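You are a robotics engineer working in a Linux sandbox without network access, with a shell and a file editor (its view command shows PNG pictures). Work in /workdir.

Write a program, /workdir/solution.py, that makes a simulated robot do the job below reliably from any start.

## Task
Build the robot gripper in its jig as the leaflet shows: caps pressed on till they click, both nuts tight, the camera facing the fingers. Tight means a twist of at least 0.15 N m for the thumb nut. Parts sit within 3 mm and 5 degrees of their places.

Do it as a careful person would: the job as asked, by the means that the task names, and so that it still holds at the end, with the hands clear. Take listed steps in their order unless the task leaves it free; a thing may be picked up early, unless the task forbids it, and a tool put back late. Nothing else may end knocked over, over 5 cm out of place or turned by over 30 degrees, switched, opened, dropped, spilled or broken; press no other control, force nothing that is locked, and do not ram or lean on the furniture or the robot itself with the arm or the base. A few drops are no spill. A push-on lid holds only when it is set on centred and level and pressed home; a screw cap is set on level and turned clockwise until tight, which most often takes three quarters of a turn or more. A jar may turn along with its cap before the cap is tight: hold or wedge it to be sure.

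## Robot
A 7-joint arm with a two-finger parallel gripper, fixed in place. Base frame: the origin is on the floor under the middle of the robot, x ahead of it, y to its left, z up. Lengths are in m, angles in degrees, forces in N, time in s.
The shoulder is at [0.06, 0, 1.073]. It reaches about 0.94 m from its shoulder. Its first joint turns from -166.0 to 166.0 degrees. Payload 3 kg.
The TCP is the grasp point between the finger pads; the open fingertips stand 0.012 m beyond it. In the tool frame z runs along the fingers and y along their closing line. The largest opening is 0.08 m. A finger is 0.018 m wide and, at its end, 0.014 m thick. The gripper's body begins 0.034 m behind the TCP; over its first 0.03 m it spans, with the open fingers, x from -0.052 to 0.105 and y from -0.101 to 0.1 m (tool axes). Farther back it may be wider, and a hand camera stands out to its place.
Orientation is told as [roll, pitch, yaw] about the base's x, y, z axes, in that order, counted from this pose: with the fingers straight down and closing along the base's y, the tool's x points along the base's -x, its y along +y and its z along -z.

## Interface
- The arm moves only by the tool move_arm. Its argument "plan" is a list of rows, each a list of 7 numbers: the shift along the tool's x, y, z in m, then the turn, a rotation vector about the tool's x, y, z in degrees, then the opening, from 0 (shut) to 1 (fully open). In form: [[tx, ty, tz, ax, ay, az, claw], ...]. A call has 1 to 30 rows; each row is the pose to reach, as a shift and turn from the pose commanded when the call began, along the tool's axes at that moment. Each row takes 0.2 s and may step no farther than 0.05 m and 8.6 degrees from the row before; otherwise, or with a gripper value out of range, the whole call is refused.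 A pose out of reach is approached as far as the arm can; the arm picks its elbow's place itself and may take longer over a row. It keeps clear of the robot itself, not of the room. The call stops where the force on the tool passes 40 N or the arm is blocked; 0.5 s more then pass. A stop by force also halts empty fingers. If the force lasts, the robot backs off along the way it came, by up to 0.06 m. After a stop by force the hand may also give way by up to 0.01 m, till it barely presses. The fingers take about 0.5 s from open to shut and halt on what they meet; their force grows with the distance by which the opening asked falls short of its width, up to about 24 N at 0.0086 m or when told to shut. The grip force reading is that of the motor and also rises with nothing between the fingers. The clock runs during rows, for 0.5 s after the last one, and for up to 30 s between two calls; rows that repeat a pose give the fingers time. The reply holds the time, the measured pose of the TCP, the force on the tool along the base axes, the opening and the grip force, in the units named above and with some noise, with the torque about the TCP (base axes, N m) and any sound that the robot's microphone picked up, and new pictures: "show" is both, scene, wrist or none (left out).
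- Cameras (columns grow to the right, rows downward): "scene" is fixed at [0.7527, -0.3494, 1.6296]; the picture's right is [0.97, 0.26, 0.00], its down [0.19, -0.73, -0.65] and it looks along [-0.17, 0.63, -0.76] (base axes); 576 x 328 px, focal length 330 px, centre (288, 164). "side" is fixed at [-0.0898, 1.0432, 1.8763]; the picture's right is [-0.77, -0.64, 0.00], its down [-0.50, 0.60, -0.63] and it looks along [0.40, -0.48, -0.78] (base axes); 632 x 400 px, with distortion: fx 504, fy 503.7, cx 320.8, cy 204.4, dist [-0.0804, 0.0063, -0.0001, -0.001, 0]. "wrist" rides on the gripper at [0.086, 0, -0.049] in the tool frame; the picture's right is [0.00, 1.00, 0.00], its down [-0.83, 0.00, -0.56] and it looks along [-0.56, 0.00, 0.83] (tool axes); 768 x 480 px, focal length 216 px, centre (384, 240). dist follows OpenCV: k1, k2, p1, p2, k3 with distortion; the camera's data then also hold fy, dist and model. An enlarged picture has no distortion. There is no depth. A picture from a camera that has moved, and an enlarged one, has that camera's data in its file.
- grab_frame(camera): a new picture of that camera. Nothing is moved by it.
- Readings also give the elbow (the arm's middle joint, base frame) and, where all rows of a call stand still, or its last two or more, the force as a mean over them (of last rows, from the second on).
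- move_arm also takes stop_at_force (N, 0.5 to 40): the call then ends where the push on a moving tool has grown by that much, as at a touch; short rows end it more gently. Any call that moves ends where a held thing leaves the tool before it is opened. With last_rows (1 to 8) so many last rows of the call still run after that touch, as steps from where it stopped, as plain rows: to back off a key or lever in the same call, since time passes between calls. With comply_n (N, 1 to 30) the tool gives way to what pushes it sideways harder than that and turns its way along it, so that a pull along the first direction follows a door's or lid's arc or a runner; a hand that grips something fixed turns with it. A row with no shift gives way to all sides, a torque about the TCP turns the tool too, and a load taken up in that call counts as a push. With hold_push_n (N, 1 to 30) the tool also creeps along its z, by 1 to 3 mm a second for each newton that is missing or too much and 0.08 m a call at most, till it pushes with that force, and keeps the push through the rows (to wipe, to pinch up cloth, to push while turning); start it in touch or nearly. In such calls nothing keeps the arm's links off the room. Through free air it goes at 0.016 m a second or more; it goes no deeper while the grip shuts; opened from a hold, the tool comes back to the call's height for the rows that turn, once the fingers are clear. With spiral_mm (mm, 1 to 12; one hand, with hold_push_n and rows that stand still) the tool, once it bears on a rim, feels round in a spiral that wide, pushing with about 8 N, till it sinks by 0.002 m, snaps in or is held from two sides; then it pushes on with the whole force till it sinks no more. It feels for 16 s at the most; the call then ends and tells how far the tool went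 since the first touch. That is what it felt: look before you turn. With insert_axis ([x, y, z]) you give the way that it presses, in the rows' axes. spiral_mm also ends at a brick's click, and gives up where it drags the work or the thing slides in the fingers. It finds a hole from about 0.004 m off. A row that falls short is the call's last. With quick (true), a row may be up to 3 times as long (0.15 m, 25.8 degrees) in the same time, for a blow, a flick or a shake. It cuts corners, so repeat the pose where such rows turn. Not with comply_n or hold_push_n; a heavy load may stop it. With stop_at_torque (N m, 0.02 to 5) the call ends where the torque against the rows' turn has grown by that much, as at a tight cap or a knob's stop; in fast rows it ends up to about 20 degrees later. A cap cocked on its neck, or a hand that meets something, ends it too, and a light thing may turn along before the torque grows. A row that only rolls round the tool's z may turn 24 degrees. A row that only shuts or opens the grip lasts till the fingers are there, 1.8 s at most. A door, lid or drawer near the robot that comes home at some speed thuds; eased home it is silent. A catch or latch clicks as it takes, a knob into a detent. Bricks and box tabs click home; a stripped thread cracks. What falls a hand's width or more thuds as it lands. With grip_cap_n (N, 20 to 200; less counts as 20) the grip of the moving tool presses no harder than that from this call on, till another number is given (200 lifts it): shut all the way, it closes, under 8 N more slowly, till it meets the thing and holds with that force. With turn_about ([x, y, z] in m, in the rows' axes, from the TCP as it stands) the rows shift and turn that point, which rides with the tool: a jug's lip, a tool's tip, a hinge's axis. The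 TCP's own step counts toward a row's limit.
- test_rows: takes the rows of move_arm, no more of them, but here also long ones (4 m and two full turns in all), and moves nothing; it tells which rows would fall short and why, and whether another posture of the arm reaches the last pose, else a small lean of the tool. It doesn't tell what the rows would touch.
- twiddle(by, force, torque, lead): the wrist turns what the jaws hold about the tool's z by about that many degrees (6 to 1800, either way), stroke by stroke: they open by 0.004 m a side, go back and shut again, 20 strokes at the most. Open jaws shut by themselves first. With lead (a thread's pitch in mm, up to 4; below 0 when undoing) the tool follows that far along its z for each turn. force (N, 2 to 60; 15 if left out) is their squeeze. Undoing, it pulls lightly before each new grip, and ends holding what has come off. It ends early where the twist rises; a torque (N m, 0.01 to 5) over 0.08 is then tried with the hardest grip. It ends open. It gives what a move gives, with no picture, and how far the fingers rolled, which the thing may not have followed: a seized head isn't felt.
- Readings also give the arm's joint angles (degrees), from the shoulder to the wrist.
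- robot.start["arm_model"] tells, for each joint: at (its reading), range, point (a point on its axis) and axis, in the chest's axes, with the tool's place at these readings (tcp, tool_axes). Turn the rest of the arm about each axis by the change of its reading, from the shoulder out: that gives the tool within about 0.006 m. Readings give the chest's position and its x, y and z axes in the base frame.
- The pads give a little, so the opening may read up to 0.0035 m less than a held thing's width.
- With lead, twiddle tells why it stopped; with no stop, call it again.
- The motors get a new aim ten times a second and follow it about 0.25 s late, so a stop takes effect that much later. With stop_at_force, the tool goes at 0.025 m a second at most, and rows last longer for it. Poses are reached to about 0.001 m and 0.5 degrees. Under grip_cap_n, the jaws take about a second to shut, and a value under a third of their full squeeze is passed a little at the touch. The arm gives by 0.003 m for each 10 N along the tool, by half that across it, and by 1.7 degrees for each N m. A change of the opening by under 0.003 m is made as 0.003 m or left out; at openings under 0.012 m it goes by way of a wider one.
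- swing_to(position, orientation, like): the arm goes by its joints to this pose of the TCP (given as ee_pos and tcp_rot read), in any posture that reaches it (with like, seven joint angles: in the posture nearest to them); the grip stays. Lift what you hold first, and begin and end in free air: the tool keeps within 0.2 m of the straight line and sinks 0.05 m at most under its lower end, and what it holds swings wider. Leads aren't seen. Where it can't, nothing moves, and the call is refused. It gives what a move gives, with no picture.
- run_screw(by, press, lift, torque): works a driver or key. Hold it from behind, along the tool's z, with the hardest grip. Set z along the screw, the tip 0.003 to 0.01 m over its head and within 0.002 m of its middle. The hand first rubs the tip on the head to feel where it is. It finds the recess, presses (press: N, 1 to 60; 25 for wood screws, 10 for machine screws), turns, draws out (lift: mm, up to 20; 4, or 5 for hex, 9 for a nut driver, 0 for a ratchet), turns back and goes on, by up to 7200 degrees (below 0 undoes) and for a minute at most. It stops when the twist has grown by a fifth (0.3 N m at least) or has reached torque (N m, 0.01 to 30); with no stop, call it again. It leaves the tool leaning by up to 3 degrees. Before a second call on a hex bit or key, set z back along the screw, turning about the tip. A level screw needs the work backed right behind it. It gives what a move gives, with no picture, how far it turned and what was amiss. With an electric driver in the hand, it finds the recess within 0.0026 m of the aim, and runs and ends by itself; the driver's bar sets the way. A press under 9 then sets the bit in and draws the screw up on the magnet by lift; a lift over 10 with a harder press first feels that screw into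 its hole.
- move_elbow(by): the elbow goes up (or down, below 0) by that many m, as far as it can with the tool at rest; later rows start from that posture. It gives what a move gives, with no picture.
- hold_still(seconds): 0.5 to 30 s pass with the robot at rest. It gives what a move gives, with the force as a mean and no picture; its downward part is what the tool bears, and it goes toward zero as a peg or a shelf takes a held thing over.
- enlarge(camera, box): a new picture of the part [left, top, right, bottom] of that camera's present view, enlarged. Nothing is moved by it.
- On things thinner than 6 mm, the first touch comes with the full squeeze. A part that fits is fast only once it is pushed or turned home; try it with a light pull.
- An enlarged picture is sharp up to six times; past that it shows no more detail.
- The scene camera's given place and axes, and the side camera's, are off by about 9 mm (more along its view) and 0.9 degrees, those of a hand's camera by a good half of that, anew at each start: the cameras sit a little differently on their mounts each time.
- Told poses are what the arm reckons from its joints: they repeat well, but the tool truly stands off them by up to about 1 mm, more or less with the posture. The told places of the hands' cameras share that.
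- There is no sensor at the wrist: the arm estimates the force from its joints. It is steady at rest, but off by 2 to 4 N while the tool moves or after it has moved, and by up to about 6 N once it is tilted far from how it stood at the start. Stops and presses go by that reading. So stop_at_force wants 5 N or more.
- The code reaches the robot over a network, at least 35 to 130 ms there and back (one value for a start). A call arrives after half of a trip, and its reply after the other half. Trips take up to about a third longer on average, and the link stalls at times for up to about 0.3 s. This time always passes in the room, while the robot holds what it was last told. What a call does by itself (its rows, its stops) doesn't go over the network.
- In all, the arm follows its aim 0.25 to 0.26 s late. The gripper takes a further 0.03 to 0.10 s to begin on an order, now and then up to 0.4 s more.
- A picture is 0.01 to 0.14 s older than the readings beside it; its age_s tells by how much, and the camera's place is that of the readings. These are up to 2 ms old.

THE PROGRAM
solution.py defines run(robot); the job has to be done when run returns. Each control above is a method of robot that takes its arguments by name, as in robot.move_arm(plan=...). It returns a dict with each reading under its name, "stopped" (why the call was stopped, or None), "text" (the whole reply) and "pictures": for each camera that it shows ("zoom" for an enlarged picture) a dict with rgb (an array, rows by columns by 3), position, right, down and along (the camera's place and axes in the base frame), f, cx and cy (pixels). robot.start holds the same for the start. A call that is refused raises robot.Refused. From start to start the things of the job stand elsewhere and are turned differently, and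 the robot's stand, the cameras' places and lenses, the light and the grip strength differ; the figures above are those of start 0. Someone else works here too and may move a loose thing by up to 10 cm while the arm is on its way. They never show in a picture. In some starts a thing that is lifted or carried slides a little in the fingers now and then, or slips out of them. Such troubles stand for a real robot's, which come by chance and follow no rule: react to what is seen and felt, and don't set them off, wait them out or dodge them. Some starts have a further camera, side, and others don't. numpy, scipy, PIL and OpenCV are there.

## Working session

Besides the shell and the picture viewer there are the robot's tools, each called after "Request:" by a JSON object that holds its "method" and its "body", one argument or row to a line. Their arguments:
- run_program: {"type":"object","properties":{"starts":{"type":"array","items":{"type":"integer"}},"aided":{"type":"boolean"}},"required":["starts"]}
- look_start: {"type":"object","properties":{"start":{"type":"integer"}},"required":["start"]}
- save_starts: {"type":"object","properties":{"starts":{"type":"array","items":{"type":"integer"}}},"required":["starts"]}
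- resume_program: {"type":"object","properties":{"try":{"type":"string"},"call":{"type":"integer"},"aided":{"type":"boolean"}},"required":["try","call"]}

Start 0 reads:
clock: 0.0
ee_pos: [0.0159, 0.399, 1.0183]
tcp_rot: [0.0, 0.1, -0.1]
wrist_force: [0.0, 0.0, 0.0]
moment: [0.0, 0.0, 0.0]
width: 0.08
finger_force: 0.0
joint angles: [59.5, -26.5, 36.3, 149.0, 19.0, 54.5, 81.6]
elbow: [-0.0229, -0.046, 1.385]
chest position: [-0.0001, 0.0001, 1.073]
chest axes: [[1.0, -0.0002, 0.0], [0.0002, 1.0, 0.0], [0.0, 0.0, 1.0]]
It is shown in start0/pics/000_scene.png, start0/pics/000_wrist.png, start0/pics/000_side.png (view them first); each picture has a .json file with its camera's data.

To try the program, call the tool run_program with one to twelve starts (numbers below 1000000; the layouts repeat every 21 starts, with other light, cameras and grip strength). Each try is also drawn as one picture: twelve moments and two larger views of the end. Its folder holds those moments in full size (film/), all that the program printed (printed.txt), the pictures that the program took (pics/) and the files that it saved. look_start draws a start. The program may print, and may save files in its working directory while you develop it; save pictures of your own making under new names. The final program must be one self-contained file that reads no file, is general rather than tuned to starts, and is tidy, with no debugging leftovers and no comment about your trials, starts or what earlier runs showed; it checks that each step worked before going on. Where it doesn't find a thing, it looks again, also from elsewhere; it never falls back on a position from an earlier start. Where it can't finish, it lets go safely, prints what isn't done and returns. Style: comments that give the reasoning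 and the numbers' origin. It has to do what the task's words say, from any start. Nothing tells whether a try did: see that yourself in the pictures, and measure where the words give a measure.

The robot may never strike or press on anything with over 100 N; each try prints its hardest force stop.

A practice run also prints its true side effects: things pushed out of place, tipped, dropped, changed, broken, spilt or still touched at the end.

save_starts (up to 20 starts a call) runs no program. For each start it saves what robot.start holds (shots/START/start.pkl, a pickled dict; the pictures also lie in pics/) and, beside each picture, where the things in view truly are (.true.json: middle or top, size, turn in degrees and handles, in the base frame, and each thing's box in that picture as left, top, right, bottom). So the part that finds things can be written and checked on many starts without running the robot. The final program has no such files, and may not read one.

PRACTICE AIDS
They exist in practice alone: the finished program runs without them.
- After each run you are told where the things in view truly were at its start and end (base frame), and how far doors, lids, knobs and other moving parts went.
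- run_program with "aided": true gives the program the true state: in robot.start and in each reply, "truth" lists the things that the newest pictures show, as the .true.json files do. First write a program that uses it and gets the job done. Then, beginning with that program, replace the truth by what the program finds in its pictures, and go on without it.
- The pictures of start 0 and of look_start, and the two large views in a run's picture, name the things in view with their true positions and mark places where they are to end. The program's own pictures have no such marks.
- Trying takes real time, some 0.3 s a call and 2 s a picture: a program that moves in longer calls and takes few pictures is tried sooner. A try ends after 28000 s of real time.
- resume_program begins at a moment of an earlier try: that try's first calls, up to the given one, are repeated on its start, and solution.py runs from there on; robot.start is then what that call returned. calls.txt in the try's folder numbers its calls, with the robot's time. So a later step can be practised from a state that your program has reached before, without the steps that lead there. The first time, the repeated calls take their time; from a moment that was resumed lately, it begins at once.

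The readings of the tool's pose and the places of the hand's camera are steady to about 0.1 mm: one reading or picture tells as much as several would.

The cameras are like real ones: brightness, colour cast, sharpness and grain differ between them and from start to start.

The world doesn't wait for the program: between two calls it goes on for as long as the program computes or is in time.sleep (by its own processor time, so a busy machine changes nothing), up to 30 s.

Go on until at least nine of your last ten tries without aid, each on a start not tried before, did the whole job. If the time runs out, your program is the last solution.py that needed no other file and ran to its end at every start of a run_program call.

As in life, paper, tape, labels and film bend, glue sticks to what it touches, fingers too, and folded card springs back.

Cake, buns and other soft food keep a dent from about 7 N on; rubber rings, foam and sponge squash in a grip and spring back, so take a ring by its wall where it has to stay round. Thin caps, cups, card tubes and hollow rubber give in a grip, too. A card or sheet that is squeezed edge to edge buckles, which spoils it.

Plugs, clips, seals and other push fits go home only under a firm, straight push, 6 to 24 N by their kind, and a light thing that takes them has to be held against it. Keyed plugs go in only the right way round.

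```bash
cd /workdir; ls -laR . | head -60; cat start0/pics/*.json; nproc; free -g; python3 -V; pip list 2>/dev/null
```

```text
.:
total 16
drwxr-xr-x  4 agent agent 4096 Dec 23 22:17 .
drwxr-xr-x 22 root  root  4096 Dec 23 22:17 ..
drwxr-xr-x  2 agent agent 4096 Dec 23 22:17 pics
drwxr-xr-x  3 agent agent 4096 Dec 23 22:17 start0

./pics:
total 8
drwxr-xr-x 2 agent agent 4096 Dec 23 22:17 .
drwxr-xr-x 4 agent agent 4096 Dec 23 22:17 ..

./start0:
total 12
drwxr-xr-x 3 agent agent 4096 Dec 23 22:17 .
drwxr-xr-x 4 agent agent 4096 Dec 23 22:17 ..
drwxr-xr-x 2 agent agent 4096 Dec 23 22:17 pics

./start0/pics:
total 1184
drwxr-xr-x 2 agent agent   4096 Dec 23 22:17 .
drwxr-xr-x 3 agent agent   4096 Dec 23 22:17 ..
-rw-r--r-- 1 agent agent    197 Jan  1  1970 000_scene.json
-rw-r--r-- 1 agent agent 333662 Jan  1  1970 000_scene.png
-rw-r--r-- 1 agent agent    277 Jan  1  1970 000_side.json
-rw-r--r-- 1 agent agent 373402 Jan  1  1970 000_side.png
-rw-r--r-- 1 agent agent    197 Jan  1  1970 000_wrist.json
-rw-r--r-- 1 agent agent 477456 Jan  1  1970 000_wrist.png
{"position": [0.7527, -0.3494, 1.6296], "right": [0.9666, 0.2563, 0.0], "down": [0.1939, -0.7314, -0.6538], "along": [-0.1676, 0.632, -0.7567], "f": 330.3, "cx": 288.0, "cy": 164.0, "age_s": 0.082}{"position": [-0.0898, 1.0432, 1.8763], "right": [-0.7692, -0.6391, 0.0], "down": [-0.4973, 0.5986, -0.628], "along": [0.4013, -0.483, -0.7782], "f": 504.0, "cx": 320.8, "cy": 204.4, "fy": 503.7, "dist": [-0.0804, 0.0063, -0.0001, -0.001, 0], "model": "radial", "age_s": 0.111}{"position": [-0.0696, 0.3995, 1.0678], "right": [0.0009, 1.0, -0.0007], "down": [0.8273, -0.0003, 0.5618], "along": [0.5618, -0.001, -0.8273], "f": 216.3, "cx": 384.0, "cy": 240.0, "age_s": 0.086}2
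               total        used        free      shared  buff/cache   available
Mem:               3           0           3           0           0           3
Swap:              0           0           0
Python 3.13.15
```

View /workdir/start0/pics/000_scene.png

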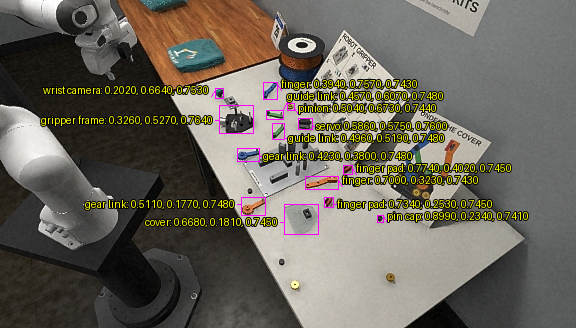

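View /workdir/start0/pics/000_wrist.png

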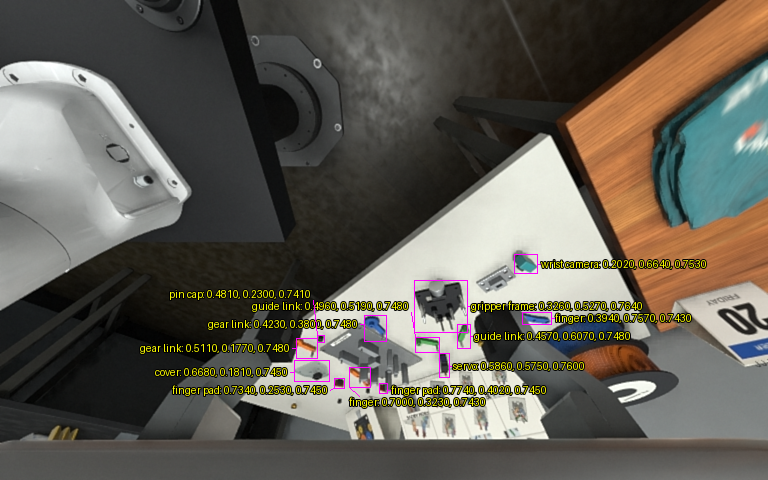

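View /workdir/start0/pics/000_side.png

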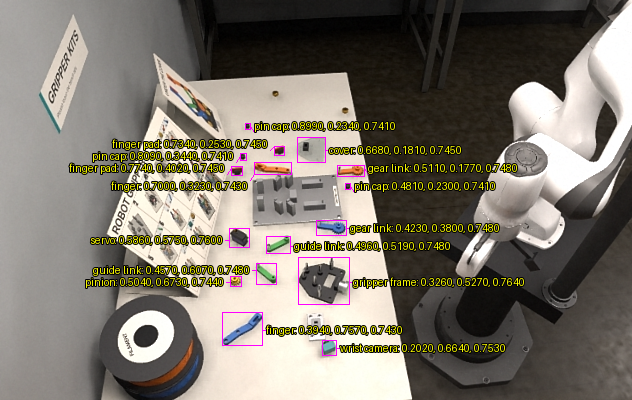

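Request:
{"method": "save_starts", "body": {
  "starts": [0,1,2,3,4,5,6,7,8,9,10,11,12,13,14,15,16,17,18,19]
}}

```text
shots/0: start.pkl, pics/000_scene.true.json, pics/000_wrist.true.json, pics/000_side.true.json
shots/1: start.pkl, pics/000_scene.true.json, pics/000_wrist.true.json, pics/000_side.true.json
shots/2: start.pkl, pics/000_scene.true.json, pics/000_wrist.true.json, pics/000_side.true.json
shots/3: start.pkl, pics/000_scene.true.json, pics/000_wrist.true.json, pics/000_side.true.json
shots/4: start.pkl, pics/000_scene.true.json, pics/000_wrist.true.json, pics/000_side.true.json
shots/5: start.pkl, pics/000_scene.true.json, pics/000_wrist.true.json, pics/000_side.true.json
shots/6: start.pkl, pics/000_scene.true.json, pics/000_wrist.true.json, pics/000_side.true.json
shots/7: start.pkl, pics/000_scene.true.json, pics/000_wrist.true.json, pics/000_side.true.json
shots/8: start.pkl, pics/000_scene.true.json, pics/000_wrist.true.json, pics/000_side.true.json
shots/9: start.pkl, pics/000_scene.true.json, pics/000_wrist.true.json, pics/000_side.true.json
shots/10: start.pkl, pics/000_scene.true.json, pics/000_wrist.true.json, pics/000_side.true.json
shots/11: start.pkl, pics/000_scene.true.json, pics/000_wrist.true.json, pics/000_side.true.json
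shots/12: start.pkl, pics/000_scene.true.json, pics/000_wrist.true.json, pics/000_side.true.json
shots/13: start.pkl, pics/000_scene.true.json, pics/000_wrist.true.json, pics/000_side.true.json
shots/14: start.pkl, pics/000_scene.true.json, pics/000_wrist.true.json, pics/000_side.true.json
shots/15: start.pkl, pics/000_scene.true.json, pics/000_wrist.true.json, pics/000_side.true.json
shots/16: start.pkl, pics/000_scene.true.json, pics/000_wrist.true.json, pics/000_side.true.json
shots/17: start.pkl, pics/000_scene.true.json, pics/000_wrist.true.json, pics/000_side.true.json
shots/18: start.pkl, pics/000_scene.true.json, pics/000_wrist.true.json, pics/000_side.true.json
shots/19: start.pkl, pics/000_scene.true.json, pics/000_wrist.true.json, pics/000_side.true.json
```

Request:
{"method": "look_start", "body": {
  "start": 1
}}

```text
clock: 0.0
ee_pos: [0.3956, 0.2808, 1.0031]
tcp_rot: [0.0, 0.0, 0.0]
wrist_force: [0.0, 0.0, 0.0]
moment: [0.0, 0.0, 0.0]
width: 0.0801
finger_force: 0.0
joint angles: [39.0, -13.7, 0.9, 144.6, 0.3, 49.1, 39.7]
elbow: [0.0641, 0.0042, 1.4]
chest position: [0.0003, -0.0001, 1.0731]
chest axes: [[1.0, 0.0, 0.0], [0.0, 1.0, 0.0], [0.0, 0.0, 1.0]]
pictures: runs/002_start1/pics/000_scene.png, runs/002_start1/pics/000_wrist.png, runs/002_start1/pics/000_side.png
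```

```bash
cd /workdir; ls -R shots/0 runs; cat shots/0/pics/000_side.true.json; echo; python3 -c "
import pickle
s=pickle.load(open('shots/0/start.pkl','rb'))
for k,v in s.items():
    if k=='pictures':
        for c,p in v.items(): print(c,{a:(b if a!='rgb' else b.shape) for a,b in p.items()})
    else: print(k,v)
"; python3 -c "
import numpy, scipy, cv2, PIL; print(numpy.__version__, scipy.__version__, cv2.__version__, PIL.__version__)"; python3 -c "import matplotlib; print(matplotlib.__version__)"; which gcc g++
```

```text
runs:
002_start1

runs/002_start1:
pics

runs/002_start1/pics:
000_scene.json
000_scene.png
000_side.json
000_side.png
000_wrist.json
000_wrist.png

shots/0:
pics
start.pkl

shots/0/pics:
000_scene.json
000_scene.png
000_scene.true.json
000_side.json
000_side.png
000_side.true.json
000_wrist.json
000_wrist.png
000_wrist.true.json
{"time_s": 0.0, "things": [{"name": "gripper frame", "centre": [0.326, 0.527, 0.764], "size": [0.102, 0.127, 0.059], "yaw": -72.0, "tilt": 0, "foot_top_z": [0.735, 0.794], "box": [298, 257, 349, 304]}, {"name": "servo", "centre": [0.586, 0.575, 0.76], "size": [0.052, 0.02, 0.05], "yaw": 7.0, "tilt": 0, "foot_top_z": [0.735, 0.785], "box": [229, 228, 249, 247]}, {"name": "pinion", "centre": [0.504, 0.673, 0.744], "size": [0.028, 0.028, 0.019], "yaw": -120.0, "tilt": 0, "foot_top_z": [0.735, 0.754], "box": [230, 276, 241, 286]}, {"name": "gear link", "centre": [0.423, 0.38, 0.748], "size": [0.082, 0.039, 0.027], "yaw": 31.0, "tilt": 0, "foot_top_z": [0.735, 0.762], "box": [316, 220, 346, 235]}, {"name": "guide link", "centre": [0.457, 0.607, 0.748], "size": [0.069, 0.014, 0.027], "yaw": -2.0, "tilt": 0, "foot_top_z": [0.735, 0.762], "box": [256, 263, 276, 284]}, {"name": "finger", "centre": [0.394, 0.757, 0.743], "size":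 [0.037, 0.108, 0.017], "yaw": -176.0, "tilt": 0, "foot_top_z": [0.735, 0.752], "box": [222, 312, 262, 345]}, {"name": "finger pad", "centre": [0.734, 0.253, 0.745], "size": [0.016, 0.032, 0.02], "yaw": 159.0, "tilt": 0, "foot_top_z": [0.735, 0.755], "box": [274, 146, 284, 155]}, {"name": "gear link", "centre": [0.511, 0.177, 0.748], "size": [0.082, 0.04, 0.027], "yaw": 47.0, "tilt": 0, "foot_top_z": [0.735, 0.762], "box": [337, 165, 364, 176]}, {"name": "guide link", "centre": [0.496, 0.519, 0.748], "size": [0.069, 0.014, 0.027], "yaw": 71.0, "tilt": 0, "foot_top_z": [0.735, 0.762], "box": [266, 236, 290, 253]}, {"name": "finger", "centre": [0.7, 0.323, 0.743], "size": [0.037, 0.108, 0.017], "yaw": -74.0, "tilt": 0, "foot_top_z": [0.735, 0.752], "box": [254, 162, 291, 174]}, {"name": "finger pad", "centre": [0.774, 0.402, 0.745], "size": [0.016, 0.032, 0.02], "yaw": 140.0, "tilt": 0, "foot_top_z": [0.735, 0.755], "box": [231, 166, 242, 175]}, {"name": "cover", "centre": [0.668, 0.181, 0.745], "size": [0.102, 0.087, 0.02], "yaw": -53.0, "tilt": 0, "foot_top_z": [0.735, 0.755], "box": [297, 137, 325, 162]}, {"name": "wrist camera", "centre": [0.202, 0.664, 0.753], "size": [0.03, 0.024, 0.036], "yaw": -116.0, "tilt": 0, "foot_top_z": [0.735, 0.771], "box": [322, 340, 336, 355]}, {"name": "pin cap", "centre": [0.481, 0.23, 0.741], "size": [0.016, 0.016, 0.012], "yaw": 2.0, "tilt": 0, "foot_top_z": [0.735, 0.747], "box": [345, 183, 350, 189]}, {"name": "pin cap", "centre": [0.899, 0.234, 0.741], "size": [0.016, 0.016, 0.012], "yaw": 32.0, "tilt": 0, "foot_top_z": [0.735, 0.747], "box": [245, 123, 250, 129]}, {"name": "pin cap", "centre": [0.809, 0.344, 0.741], "size": [0.016, 0.016, 0.012], "yaw": 49.0, "tilt": 0, "foot_top_z": [0.735, 0.747], "box": [240, 153, 246, 160]}]}
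stopped None
text clock: 0.0
ee_pos: [0.0159, 0.399, 1.0183]
tcp_rot: [0.0, 0.1, -0.1]
wrist_force: [0.0, 0.0, 0.0]
moment: [0.0, 0.0, 0.0]
width: 0.08
finger_force: 0.0
joint angles: [59.5, -26.5, 36.3, 149.0, 19.0, 54.5, 81.6]
elbow: [-0.0229, -0.046, 1.385]
chest position: [-0.0001, 0.0001, 1.073]
chest axes: [[1.0, -0.0002, 0.0], [0.0002, 1.0, 0.0], [0.0, 0.0, 1.0]]
clock 0.0
ee_pos [0.0159, 0.399, 1.0183]
tcp_rot [0.0, 0.1, -0.1]
wrist_force [0.0, 0.0, 0.0]
moment [0.0, 0.0, 0.0]
width 0.08
finger_force 0.0
joint angles [59.5, -26.5, 36.3, 149.0, 19.0, 54.5, 81.6]
elbow [-0.0229, -0.046, 1.385]
chest position [-0.0001, 0.0001, 1.073]
chest axes [[1.0, -0.0002, 0.0], [0.0002, 1.0, 0.0], [0.0, 0.0, 1.0]]
scene {'position': array([ 0.7527, -0.3494,  1.6296]), 'right': array([0.9666, 0.2563, 0.    ]), 'down': array([ 0.1939, -0.7314, -0.6538]), 'along': array([-0.1676,  0.632 , -0.7567]), 'f': 330.3, 'cx': 288.0, 'cy': 164.0, 'age_s': 0.082, 'rgb': (328, 576, 3)}
wrist {'position': array([-0.0696,  0.3995,  1.0678]), 'right': array([ 9.e-04,  1.e+00, -7.e-04]), 'down': array([ 8.273e-01, -3.000e-04,  5.618e-01]), 'along': array([ 0.5618, -0.001 , -0.8273]), 'f': 216.3, 'cx': 384.0, 'cy': 240.0, 'age_s': 0.086, 'rgb': (480, 768, 3)}
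side {'position': array([-0.0898,  1.0432,  1.8763]), 'right': array([-0.7692, -0.6391,  0.    ]), 'down': array([-0.4973,  0.5986, -0.628 ]), 'along': array([ 0.4013, -0.483 , -0.7782]), 'f': 504.0, 'cx': 320.8, 'cy': 204.4, 'fy': 503.7, 'dist': array([-0.0804,  0.0063, -0.0001, -0.001 ,  0.    ]), 'model': 'radial', 'age_s': 0.111, 'rgb': (400, 632, 3)}
arm_model {'at': [59.52, -26.52, 36.26, 149.0, 18.99, 54.48, 81.58], 'range': [[-164.0, 164.0], [-99.0, 99.0], [-164.0, 164.0], [6.0, 174.0], [-164.0, 164.0], [-33.0, 179.0], [-209.0, 119.0]], 'point': [[0.06, 0.0, 0.0], [0.06, 0.0, 0.0], [-0.0116, -0.1216, 0.2828], [-0.0234, -0.0455, 0.3125], [0.0029, 0.3123, 0.1526], [0.0029, 0.3123, 0.1526], [0.0159, 0.3992, 0.0455]], 'axis': [[0.0, 0.0, 1.0], [-0.8618, 0.5072, 0.0], [-0.2265, -0.3847, 0.8948], [-0.9634, -0.047, -0.264], [0.1201, 0.8045, -0.5816], [-0.989, 0.1482, 0.0008], [-0.0009, -0.0008, -1.0]], 'slides': [False, False, False, False, False, False, False], 'tcp': [0.0158, 0.3991, -0.0545], 'tool_axes': [[-1.0, 0.0019, 0.0009], [0.0019, 1.0, -0.0008], [-0.0009, -0.0008, -1.0]]}
2.3.5 1.16.1 4.12.0 12.3.0Traceback (most recent call last):
  File "<string>", line 1, in <module>
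    import matplotlib; print(matplotlib.__version__)
    ^^^^^^^^^^^^^^^^^
ModuleNotFoundError: No module named 'matplotlib'
which: no gcc in (/usr/local/sbin:/usr/local/bin:/usr/sbin:/usr/bin:/sbin:/bin)
which: no g++ in (/usr/local/sbin:/usr/local/bin:/usr/sbin:/usr/bin:/sbin:/bin)
```

View /workdir/runs/002_start1/pics/000_wrist.png

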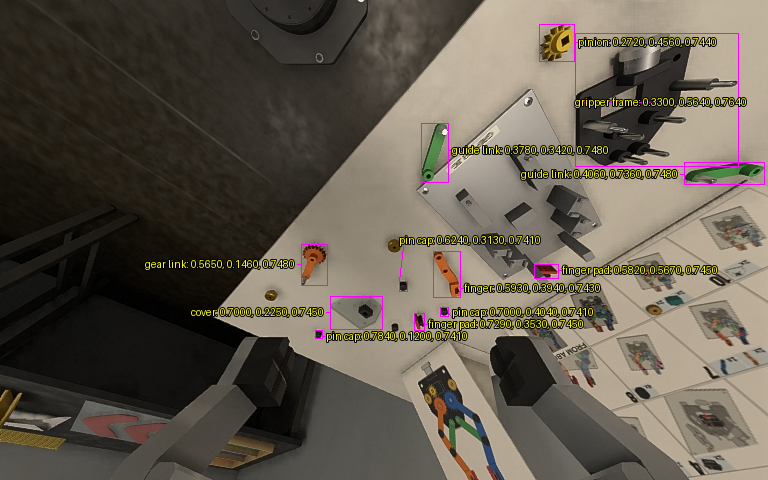

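View /workdir/runs/002_start1/pics/000_scene.png

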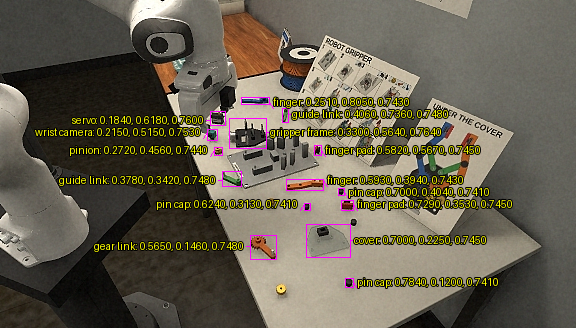

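```bash
cd /workdir; mkdir -p v; cat > mont.py <<'E'
import sys, cv2, numpy as np
def mont(files, out, cols=3, w=None, labels=True):
    ims=[cv2.imread(f) if isinstance(f,str) else f for f in files]
    if w: ims=[cv2.resize(i,(w,int(i.shape[0]*w/i.shape[1])),interpolation=cv2.INTER_AREA if i.shape[1]>w else cv2.INTER_CUBIC) for i in ims]
    H=max(i.shape[0] for i in ims); W=max(i.shape[1] for i in ims)
    rows=(len(ims)+cols-1)//cols
    M=np.zeros((rows*H,cols*W,3),np.uint8)
    for k,i in enumerate(ims):
        r,c=divmod(k,cols); M[r*H:r*H+i.shape[0],c*W:c*W+i.shape[1]]=i
        if labels:
            t=files[k].split('/')[-1] if isinstance(files[k],str) else str(k)
            cv2.putText(M,t,(c*W+3,r*H+14),0,0.45,(0,255,255),1)
    cv2.imwrite(out,M)
if __name__=='__main__':
    mont(sys.argv[4:],sys.argv[1],int(sys.argv[2]),int(sys.argv[3]) or None)
E
python3 mont.py v/a.png 3 0 shots/{0,1,2,3,4,5,6,7,8,9,10,11}/pics/000_scene.png; python3 - <<'E'
import pickle,json,glob
for i in range(20):
    s=pickle.load(open(f'/workdir/shots/{i}/start.pkl','rb'))
    print(i,s['ee_pos'],s['tcp_rot'],s['chest position'],list(s['pictures']),[ (p['rgb'].shape[:2],p['f']) for p in s['pictures'].values()],s['pictures']['scene']['position'])
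    th={}
    for f in glob.glob(f'/workdir/shots/{i}/pics/*.true.json'):
        for t in json.load(open(f))['things']: th[(t['name'],tuple(t['centre']))]=t
    print('    ',len(th),sorted(set(k[0] for k in th)), set(t['foot_top_z'][0] for t in th.values()))
E
```

```text
0 [0.0159, 0.399, 1.0183] [0.0, 0.1, -0.1] [-0.0001, 0.0001, 1.073] ['scene', 'wrist', 'side'] [((328, 576), 330.3), ((480, 768), 216.3), ((400, 632), 504.0)] [ 0.7527 -0.3494  1.6296]
     16 ['cover', 'finger', 'finger pad', 'gear link', 'gripper frame', 'guide link', 'pin cap', 'pinion', 'servo', 'wrist camera'] {0.735}
1 [0.3956, 0.2808, 1.0031] [0.0, 0.0, 0.0] [0.0003, -0.0001, 1.0731] ['scene', 'wrist', 'side'] [((328, 576), 354.4), ((480, 768), 216.3), ((400, 632), 504.0)] [ 0.8096 -0.3413  1.4611]
     16 ['cover', 'finger', 'finger pad', 'gear link', 'gripper frame', 'guide link', 'pin cap', 'pinion', 'servo', 'wrist camera'] {0.735}
2 [0.2213, 0.4811, 1.0886] [0.1, -0.1, 0.1] [0.0001, 0.0, 1.0729] ['scene', 'wrist', 'side'] [((328, 576), 370.2), ((480, 768), 216.3), ((400, 632), 504.0)] [ 0.6276 -0.3936  1.5586]
     16 ['cover', 'finger', 'finger pad', 'gear link', 'gripper frame', 'guide link', 'pin cap', 'pinion', 'servo', 'wrist camera'] {0.735}
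3 [0.0671, 0.4456, 1.0193] [0.0, 0.0, -0.1] [0.0001, 0.0001, 1.073] ['scene', 'wrist', 'side'] [((328, 576), 450.6), ((480, 768), 216.3), ((400, 632), 380.1)] [ 0.9903 -0.7597  2.1887]
     16 ['cover', 'finger', 'finger pad', 'gear link', 'gripper frame', 'guide link', 'pin cap', 'pinion', 'servo', 'wrist camera'] {0.735}
4 [0.4693, 0.1229, 1.0367] [0.0, 0.0, 0.0] [-0.0001, -0.0, 1.073] ['scene', 'wrist', 'side'] [((328, 576), 448.9), ((480, 768), 216.3), ((400, 632), 504.0)] [-0.095   1.2487  1.8896]
     16 ['cover', 'finger', 'finger pad', 'gear link', 'gripper frame', 'guide link', 'pin cap', 'pinion', 'servo', 'wrist camera'] {0.735}
5 [0.2338, 0.3087, 1.0231] [0.0, -0.1, 0.1] [0.0001, 0.0, 1.073] ['scene', 'wrist', 'side'] [((328, 576), 315.8), ((480, 768), 216.3), ((400, 632), 504.0)] [ 0.7583 -0.4577  1.5502]
     16 ['cover', 'finger', 'finger pad', 'gear link', 'gripper frame', 'guide link', 'pin cap', 'pinion', 'servo', 'wrist camera'] {0.735}
6 [0.4185, 0.2695, 1.0339] [-0.1, 0.1, 0.1] [0.0001, 0.0002, 1.0728] ['scene', 'wrist', 'side'] [((328, 576), 354.6), ((480, 768), 216.3), ((400, 632), 443.6)] [ 0.4818 -0.3185  1.4974]
     16 ['cover', 'finger', 'finger pad', 'gear link', 'gripper frame', 'guide link', 'pin cap', 'pinion', 'servo', 'wrist camera'] {0.735}
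7 [0.4184, 0.2269, 1.0442] [-0.1, 0.0, 0.0] [0.0001, 0.0001, 1.0731] ['scene', 'wrist', 'side'] [((328, 576), 407.9), ((480, 768), 216.3), ((400, 632), 431.3)] [ 0.63   -0.4188  1.303 ]
     16 ['cover', 'finger', 'finger pad', 'gear link', 'gripper frame', 'guide link', 'pin cap', 'pinion', 'servo', 'wrist camera'] {0.735}
8 [0.4416, -0.1668, 1.0545] [0.1, 0.0, -0.1] [0.0, -0.0001, 1.073] ['scene', 'wrist', 'side'] [((328, 576), 438.6), ((480, 768), 216.3), ((400, 632), 504.0)] [0.021  0.5434 1.4273]
     16 ['cover', 'finger', 'finger pad', 'gear link', 'gripper frame', 'guide link', 'pin cap', 'pinion', 'servo', 'wrist camera'] {0.735}
9 [0.4442, 0.3127, 1.0377] [0.0, 0.0, 0.0] [0.0002, -0.0, 1.073] ['scene', 'wrist', 'side'] [((328, 576), 450.6), ((480, 768), 216.3), ((400, 632), 504.0)] [ 1.0173 -0.8803  1.6614]
     16 ['cover', 'finger', 'finger pad', 'gear link', 'gripper frame', 'guide link', 'pin cap', 'pinion', 'servo', 'wrist camera'] {0.735}
10 [0.5461, 0.0529, 1.0522] [0.0, 0.0, 0.0] [0.0, -0.0, 1.0729] ['scene', 'wrist', 'side'] [((328, 576), 376.2), ((480, 768), 216.3), ((400, 632), 494.5)] [0.118  0.3032 1.9022]
     16 ['cover', 'finger', 'finger pad', 'gear link', 'gripper frame', 'guide link', 'pin cap', 'pinion', 'servo', 'wrist camera'] {0.735}
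11 [0.3929, 0.2386, 1.0159] [-0.1, 0.0, 0.0] [0.0, 0.0001, 1.0732] ['scene', 'wrist', 'side'] [((328, 576), 343.3), ((480, 768), 216.3), ((400, 632), 471.4)] [ 0.867  -0.3547  1.4328]
     16 ['cover', 'finger', 'finger pad', 'gear link', 'gripper frame', 'guide link', 'pin cap', 'pinion', 'servo', 'wrist camera'] {0.735}
12 [0.0286, 0.5477, 1.0048] [0.0, 0.0, 0.0] [0.0001, -0.0001, 1.0729] ['scene', 'wrist', 'side'] [((328, 576), 374.6), ((480, 768), 216.3), ((400, 632), 504.0)] [ 0.4974 -0.1936  1.7083]
     16 ['cover', 'finger', 'finger pad', 'gear link', 'gripper frame', 'guide link', 'pin cap', 'pinion', 'servo', 'wrist camera'] {0.735}
13 [0.4291, 0.0794, 1.0788] [0.0, 0.0, 0.0] [0.0002, -0.0, 1.0732] ['scene', 'wrist', 'side'] [((328, 576), 390.1), ((480, 768), 216.3), ((400, 632), 362.7)] [-0.3997  0.3409  1.5024]
     16 ['cover', 'finger', 'finger pad', 'gear link', 'gripper frame', 'guide link', 'pin cap', 'pinion', 'servo', 'wrist camera'] {0.735}
14 [0.4404, 0.0508, 1.1011] [0.0, 0.1, -0.1] [0.0002, 0.0, 1.073] ['scene', 'wrist', 'side'] [((328, 576), 343.8), ((480, 768), 216.3), ((400, 632), 504.0)] [ 0.8904 -0.4449  1.4554]
     16 ['cover', 'finger', 'finger pad', 'gear link', 'gripper frame', 'guide link', 'pin cap', 'pinion', 'servo', 'wrist camera'] {0.735}
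15 [0.4784, 0.0831, 1.0774] [0.0, -0.1, 0.0] [-0.0001, -0.0, 1.0729] ['scene', 'wrist', 'side'] [((328, 576), 450.6), ((480, 768), 216.3), ((400, 632), 432.8)] [-0.5619  0.7993  1.7635]
     16 ['cover', 'finger', 'finger pad', 'gear link', 'gripper frame', 'guide link', 'pin cap', 'pinion', 'servo', 'wrist camera'] {0.735}
16 [0.1133, 0.3814, 1.0286] [0.0, 0.0, 0.0] [0.0001, -0.0, 1.0732] ['scene', 'wrist', 'side'] [((328, 576), 420.0), ((480, 768), 216.3), ((400, 632), 473.5)] [ 0.2878 -0.3362  1.5538]
     16 ['cover', 'finger', 'finger pad', 'gear link', 'gripper frame', 'guide link', 'pin cap', 'pinion', 'servo', 'wrist camera'] {0.735}
17 [0.4291, -0.0239, 1.0975] [0.0, -0.1, -0.1] [0.0, 0.0, 1.0728] ['scene', 'wrist', 'side'] [((328, 576), 368.4), ((480, 768), 216.3), ((400, 632), 460.5)] [ 0.8188 -0.3176  1.5   ]
     16 ['cover', 'finger', 'finger pad', 'gear link', 'gripper frame', 'guide link', 'pin cap', 'pinion', 'servo', 'wrist camera'] {0.735}
18 [0.5151, 0.2105, 1.0346] [0.0, 0.0, 0.0] [-0.0, -0.0, 1.0729] ['scene', 'wrist', 'side'] [((328, 576), 414.2), ((480, 768), 216.3), ((400, 632), 466.7)] [-0.4909  0.5684  1.4551]
     16 ['cover', 'finger', 'finger pad', 'gear link', 'gripper frame', 'guide link', 'pin cap', 'pinion', 'servo', 'wrist camera'] {0.735}
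19 [-0.0043, 0.521, 1.0483] [0.0, 0.0, 0.0] [0.0, -0.0001, 1.073] ['scene', 'wrist', 'side'] [((328, 576), 450.6), ((480, 768), 216.3), ((400, 632), 403.2)] [ 0.6904 -0.7241  1.7129]
     16 ['cover', 'finger', 'finger pad', 'gear link', 'gripper frame', 'guide link', 'pin cap', 'pinion', 'servo', 'wrist camera'] {0.735}
```

View /workdir/v/a.png

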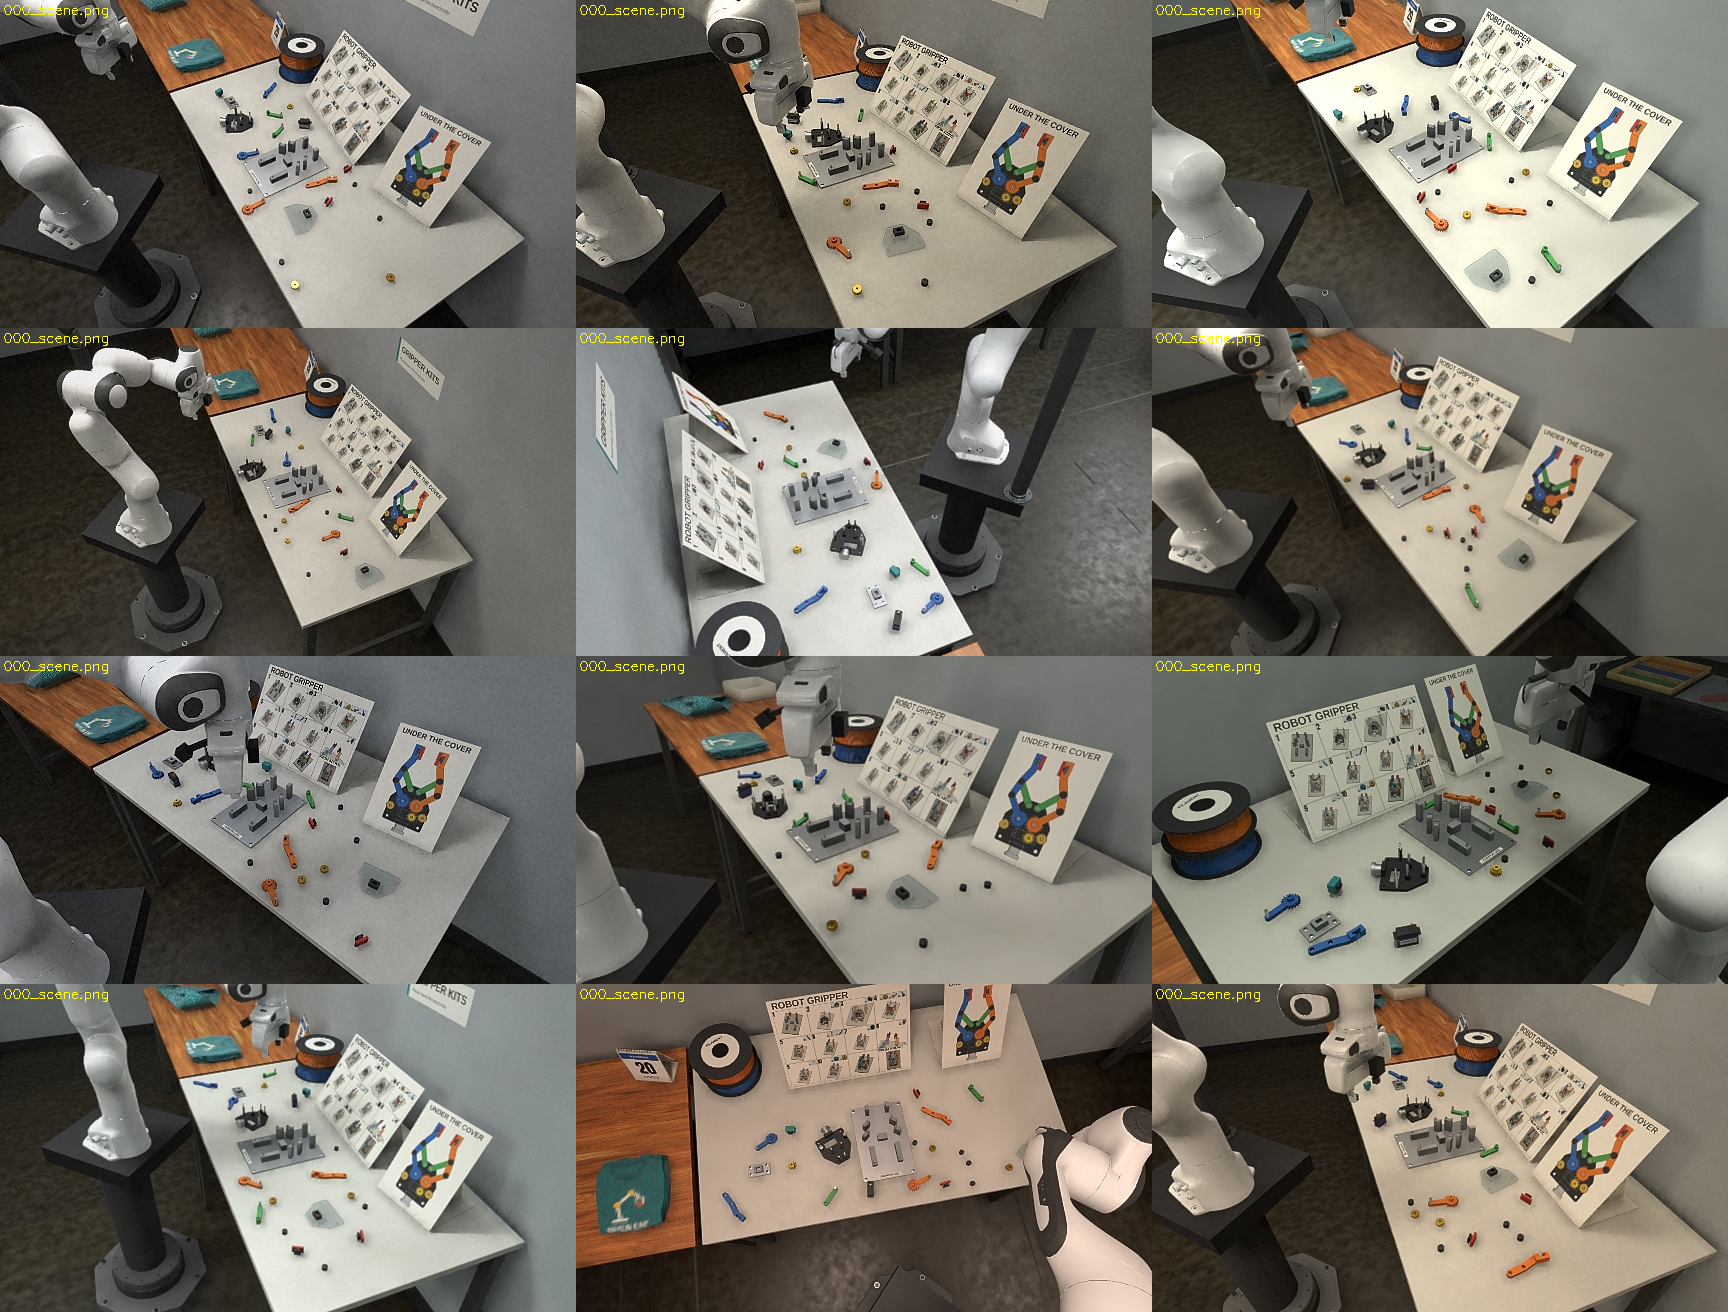

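```bash
cd /workdir; cat > lib0.py <<'E'
import numpy as np, cv2, pickle
from scipy.spatial.transform import Rotation as Rot
R0=np.diag([-1.,1,-1])
def rpy2R(r): return Rot.from_euler('xyz',r,degrees=True).as_matrix()@R0
def R2rpy(R): return Rot.from_matrix(R@R0.T).as_euler('xyz',degrees=True)
def down(yaw,pitch=0): 
    return Rot.from_euler('z',yaw,degrees=True).as_matrix()@Rot.from_euler('y',pitch,degrees=True).as_matrix()@R0
class Arm:
    def __init__(s,robot):
        s.r=robot; s.last=robot.start; s.sync(); s.claw=min(1,robot.start['width']/0.08)
    def sync(s):
        s.p=np.array(s.last['ee_pos']); s.R=rpy2R(s.last['tcp_rot'])
    def go(s,p,R=None,claw=None,step=0.045,hold=0,**kw):
        p=np.array(p,float); R=s.R if R is None else R
        if claw is not None: s.claw=claw
        d=s.R.T@(p-s.p); rv=Rot.from_matrix(s.R.T@R).as_rotvec(degrees=True)
        n=max(1,int(np.ceil(np.linalg.norm(d)/step)),int(np.ceil(np.linalg.norm(rv)/8.3)))
        rows=[[*(d*k/n),*(rv*k/n),s.claw] for k in range(1,n+1)]
        rows+= [rows[-1]]*hold
        s.last=s.r.move_arm(plan=[[float(x) for x in r] for r in rows],**kw)
        if s.last['stopped']: print('STOP',s.last['stopped']); s.sync()
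        else: s.p,s.R=p,R
        return s.last
def ray(pic,u,v):
    return np.array(pic['along'])+np.array(pic['right'])*(u-pic['cx'])/pic['f']+np.array(pic['down'])*(v-pic['cy'])/pic['f']
def onz(pic,u,v,z):
    d=ray(pic,u,v); return pic['position']+d*(z-pic['position'][2])/d[2]
def proj(pic,P):
    d=np.array(P)-pic['position']; z=d@pic['along']
    return np.stack([pic['cx']+pic['f']*(d@pic['right'])/z,pic['cy']+pic['f']*(d@pic['down'])/z],-1)
E
python3 - <<'E'
import sys; sys.path.insert(0,'/workdir')
from lib0 import *
s=pickle.load(open('/workdir/shots/0/start.pkl','rb'))
p=s['pictures']['scene']
for uv in [(302,104),(352,165),(371,190),(433,228),(170,92),(524,239),(246,168),(268,196),(327,175)]: print(uv,onz(p,*uv,0.735))
E
```

```text
(302, 104) [0.5257283  0.73842693 0.735     ]
(352, 165) [0.77661159 0.45177297 0.735     ]
(371, 190) [0.85294211 0.35775634 0.735     ]
(433, 228) [1.05074031 0.26105052 0.735     ]
(170, 92) [-0.05596748  0.67000995  0.735     ]
(524, 239) [1.31315262 0.29208132 0.735     ]
(246, 168) [0.41555156 0.34154406 0.735     ]
(268, 196) [0.52650492 0.2458299  0.735     ]
(327, 175) [0.69867542 0.38366215 0.735     ]
```

```bash
cd /workdir; cat lib0.py > solution.py; cat >> solution.py <<'E'
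CAM=np.array([0.086,0,-0.049])
def run(robot):
    a=Arm(robot)
    n=np.array([0.752,0.659,0]); t=np.array([0.659,-0.752,0])
    R=down(41,-25)
    c=np.array([0.50,0.46,1.0])
    a.go(c-R@CAM+[0,0,0.05],R)
    r=a.go(c-R@CAM,R,show='wrist')
    print(r['text'])
    for y in (0,1,2):
      for x in (0,1,2):
        robot.enlarge(camera='wrist',box=[200+x*120,60+y*100,200+x*120+140,60+y*100+110])
    c=np.array([0.70,0.16,1.0])
    R=down(30,-25)
    r=a.go(c-R@CAM,R,show='wrist')
    robot.enlarge(camera='wrist',box=[250,80,520,340])
E
```

```text
(no output)
```

Request:
{"method": "run_program", "body": {
  "starts": [0],
  "aided": true
}}

```text
start 0: the program ran to its end; ended at 9 s after 13 calls; force stops 0; side effects: none; picture: runs/003_start0/film.png
truly, at the start (base frame, m): gripper frame middle [0.326, 0.527, 0.764], turned -72.0 degrees; servo middle [0.586, 0.575, 0.76], turned 7.0 degrees; pinion middle [0.504, 0.673, 0.744], turned -120.0 degrees; gear link middle [0.423, 0.38, 0.748], turned 31.0 degrees; guide link middle [0.457, 0.607, 0.748], turned -2.0 degrees; finger middle [0.394, 0.757, 0.743], turned -176.0 degrees; finger pad middle [0.734, 0.253, 0.745], turned 159.0 degrees; gear link middle [0.511, 0.177, 0.748], turned 47.0 degrees; guide link middle [0.496, 0.519, 0.748], turned 71.0 degrees; finger middle [0.7, 0.323, 0.743], turned -74.0 degrees; finger pad middle [0.774, 0.402, 0.745], turned 140.0 degrees; cover middle [0.668, 0.181, 0.745], turned -53.0 degrees; wrist camera middle [0.202, 0.664, 0.753], turned -116.0 degrees; pin cap middle [0.481, 0.23, 0.741], turned 2.0 degrees; pin cap middle [0.899, 0.234, 0.741], turned 32.0 degrees; pin cap middle [0.809, 0.344, 0.741], turned 49.0 degrees
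truly, at the end (base frame, m): gripper frame middle [0.326, 0.527, 0.764], turned -72.0 degrees; servo middle [0.586, 0.575, 0.76], turned 7.0 degrees; pinion middle [0.504, 0.673, 0.744], turned -120.0 degrees; gear link middle [0.423, 0.38, 0.748], turned 31.0 degrees; guide link middle [0.457, 0.607, 0.748], turned -2.0 degrees; finger middle [0.394, 0.757, 0.743], turned -176.0 degrees; finger pad middle [0.734, 0.253, 0.745], turned 159.0 degrees; gear link middle [0.511, 0.177, 0.748], turned 47.0 degrees; guide link middle [0.496, 0.519, 0.748], turned 71.0 degrees; finger middle [0.7, 0.323, 0.743], turned -74.0 degrees; finger pad middle [0.774, 0.402, 0.745], turned 140.0 degrees; cover middle [0.668, 0.181, 0.745], turned -53.0 degrees; wrist camera middle [0.202, 0.664, 0.753], turned -116.0 degrees; pin cap middle [0.481, 0.23, 0.741], turned 2.0 degrees; pin cap middle [0.899, 0.234, 0.741], turned 32.0 degrees; pin cap middle [0.809, 0.344, 0.741], turned 49.0 degrees
clock: 5.7
ee_pos: [0.5747, 0.5248, 0.9929]
tcp_rot: [0.0, -25.0, 41.0]
wrist_force: [-1.1, 0.6, 1.3]
moment: [-0.11, -0.03, -0.02]
width: 0.08
finger_force: 0.1
joint angles: [31.1, 27.8, 15.9, 101.1, -18.2, 28.0, 16.9]
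elbow: [0.235, 0.132, 1.315]
joints allow a turn about the tool's z of: [140.0, -250.0]
chest position: [-0.0001, 0.0001, 1.073]
chest axes: [[1.0, 0.0, 0.0], [0.0, 1.0, 0.0], [0.0, 0.0, 1.0]]
```

```bash
cd /workdir; ls -R runs/003_start0; cat runs/003_start0/calls.txt; file runs/003_start0/pics/*png
```

```text
runs/003_start0:
calls.txt
film
film.png
pics
printed.txt
solution.py

runs/003_start0/film:
00_0s.png
01_0s.png
02_0s.png
03_6s.png
04_6s.png
05_6s.png
06_6s.png
07_6s.png
08_6s.png
09_9s.png
10_9s.png
11_9s.png

runs/003_start0/pics:
000_scene.json
000_scene.png
000_side.json
000_side.png
000_wrist.json
000_wrist.png
002_wrist.json
002_wrist.png
004_zoom.json
004_zoom.png
005_zoom.json
005_zoom.png
006_zoom.json
006_zoom.png
007_zoom.json
007_zoom.png
008_zoom.json
008_zoom.png
009_zoom.json
009_zoom.png
010_zoom.json
010_zoom.png
011_zoom.json
011_zoom.png
012_zoom.json
012_zoom.png
013_wrist.json
013_wrist.png
014_zoom.json
014_zoom.png
1 4.0 s move_arm
2 5.7 s move_arm
3 5.8 s enlarge
4 5.9 s enlarge
5 6.0 s enlarge
6 6.1 s enlarge
7 6.2 s enlarge
8 6.4 s enlarge
9 6.5 s enlarge
10 6.6 s enlarge
11 6.7 s enlarge
12 9.1 s move_arm
13 9.2 s enlarge
bash: file: command not found
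```

View /workdir/runs/003_start0/film.png

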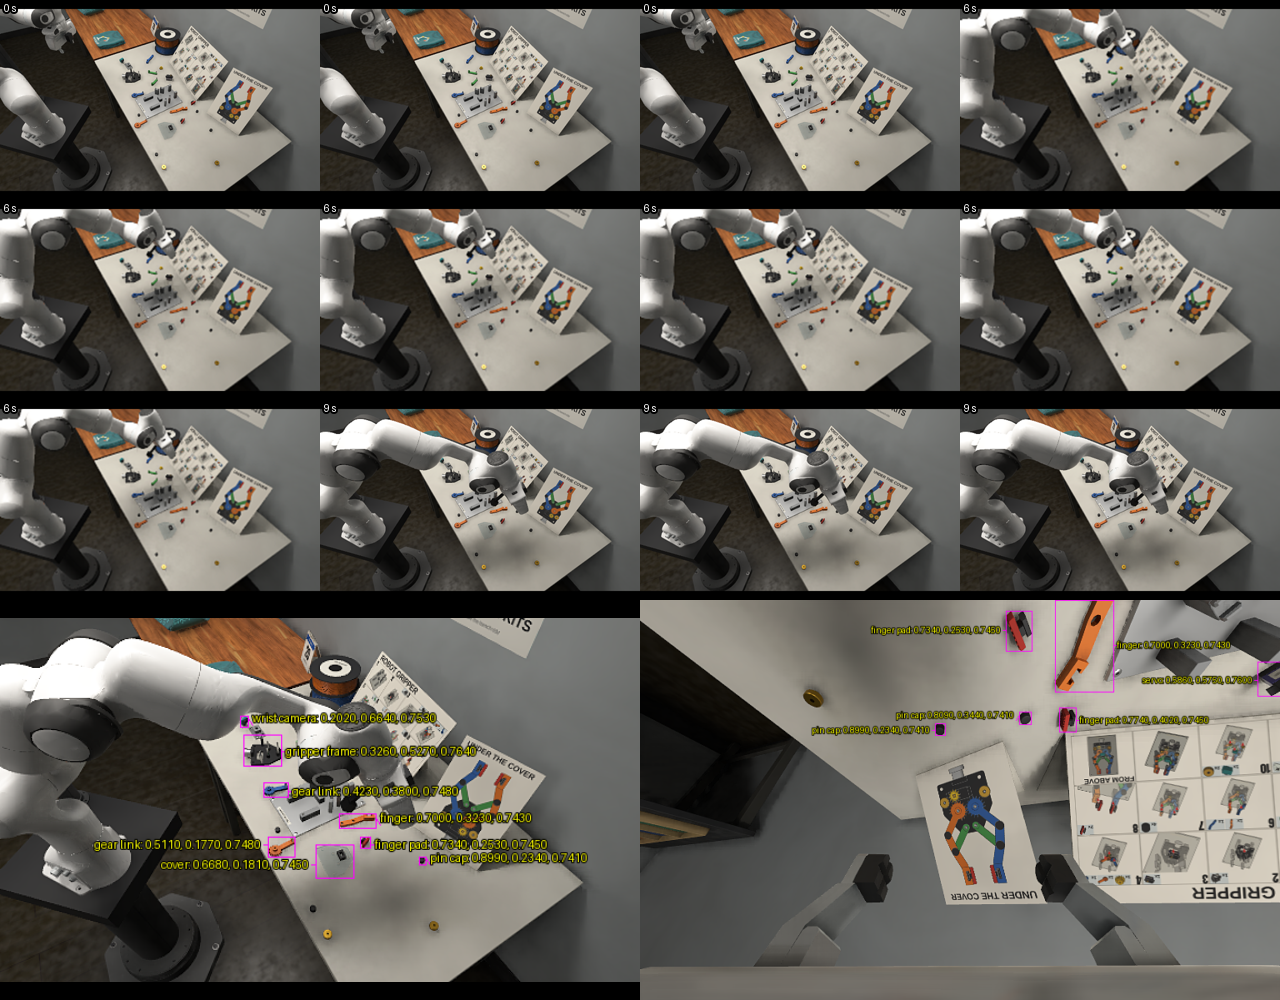

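```bash
cd /workdir; cat runs/003_start0/pics/004_zoom.json; python3 - <<'E'
import cv2
from mont import mont
d='runs/003_start0/pics/'
print(cv2.imread(d+'004_zoom.png').shape, cv2.imread(d+'014_zoom.png').shape)
cv2.imwrite('v/a.png',cv2.imread(d+'002_wrist.png')[::-1,::-1])
mont([cv2.imread(d+f'{k:03d}_zoom.png')[::-1,::-1].copy() for k in (12,11,10,9,8,7)],'v/b.png',3)
cv2.imwrite('v/c.png',cv2.imread(d+'014_zoom.png')[::-1,::-1])
E
```

```text
{"position": [0.501, 0.4601, 1.0012], "right": [-0.6571, 0.7538, -0.0001], "down": [0.3864, 0.3369, 0.8587], "along": [0.6473, 0.5642, -0.5127], "f": 944.0, "cx": 881.5, "cy": 785.5, "age_s": 0.099}(480, 768, 3) (480, 768, 3)
```

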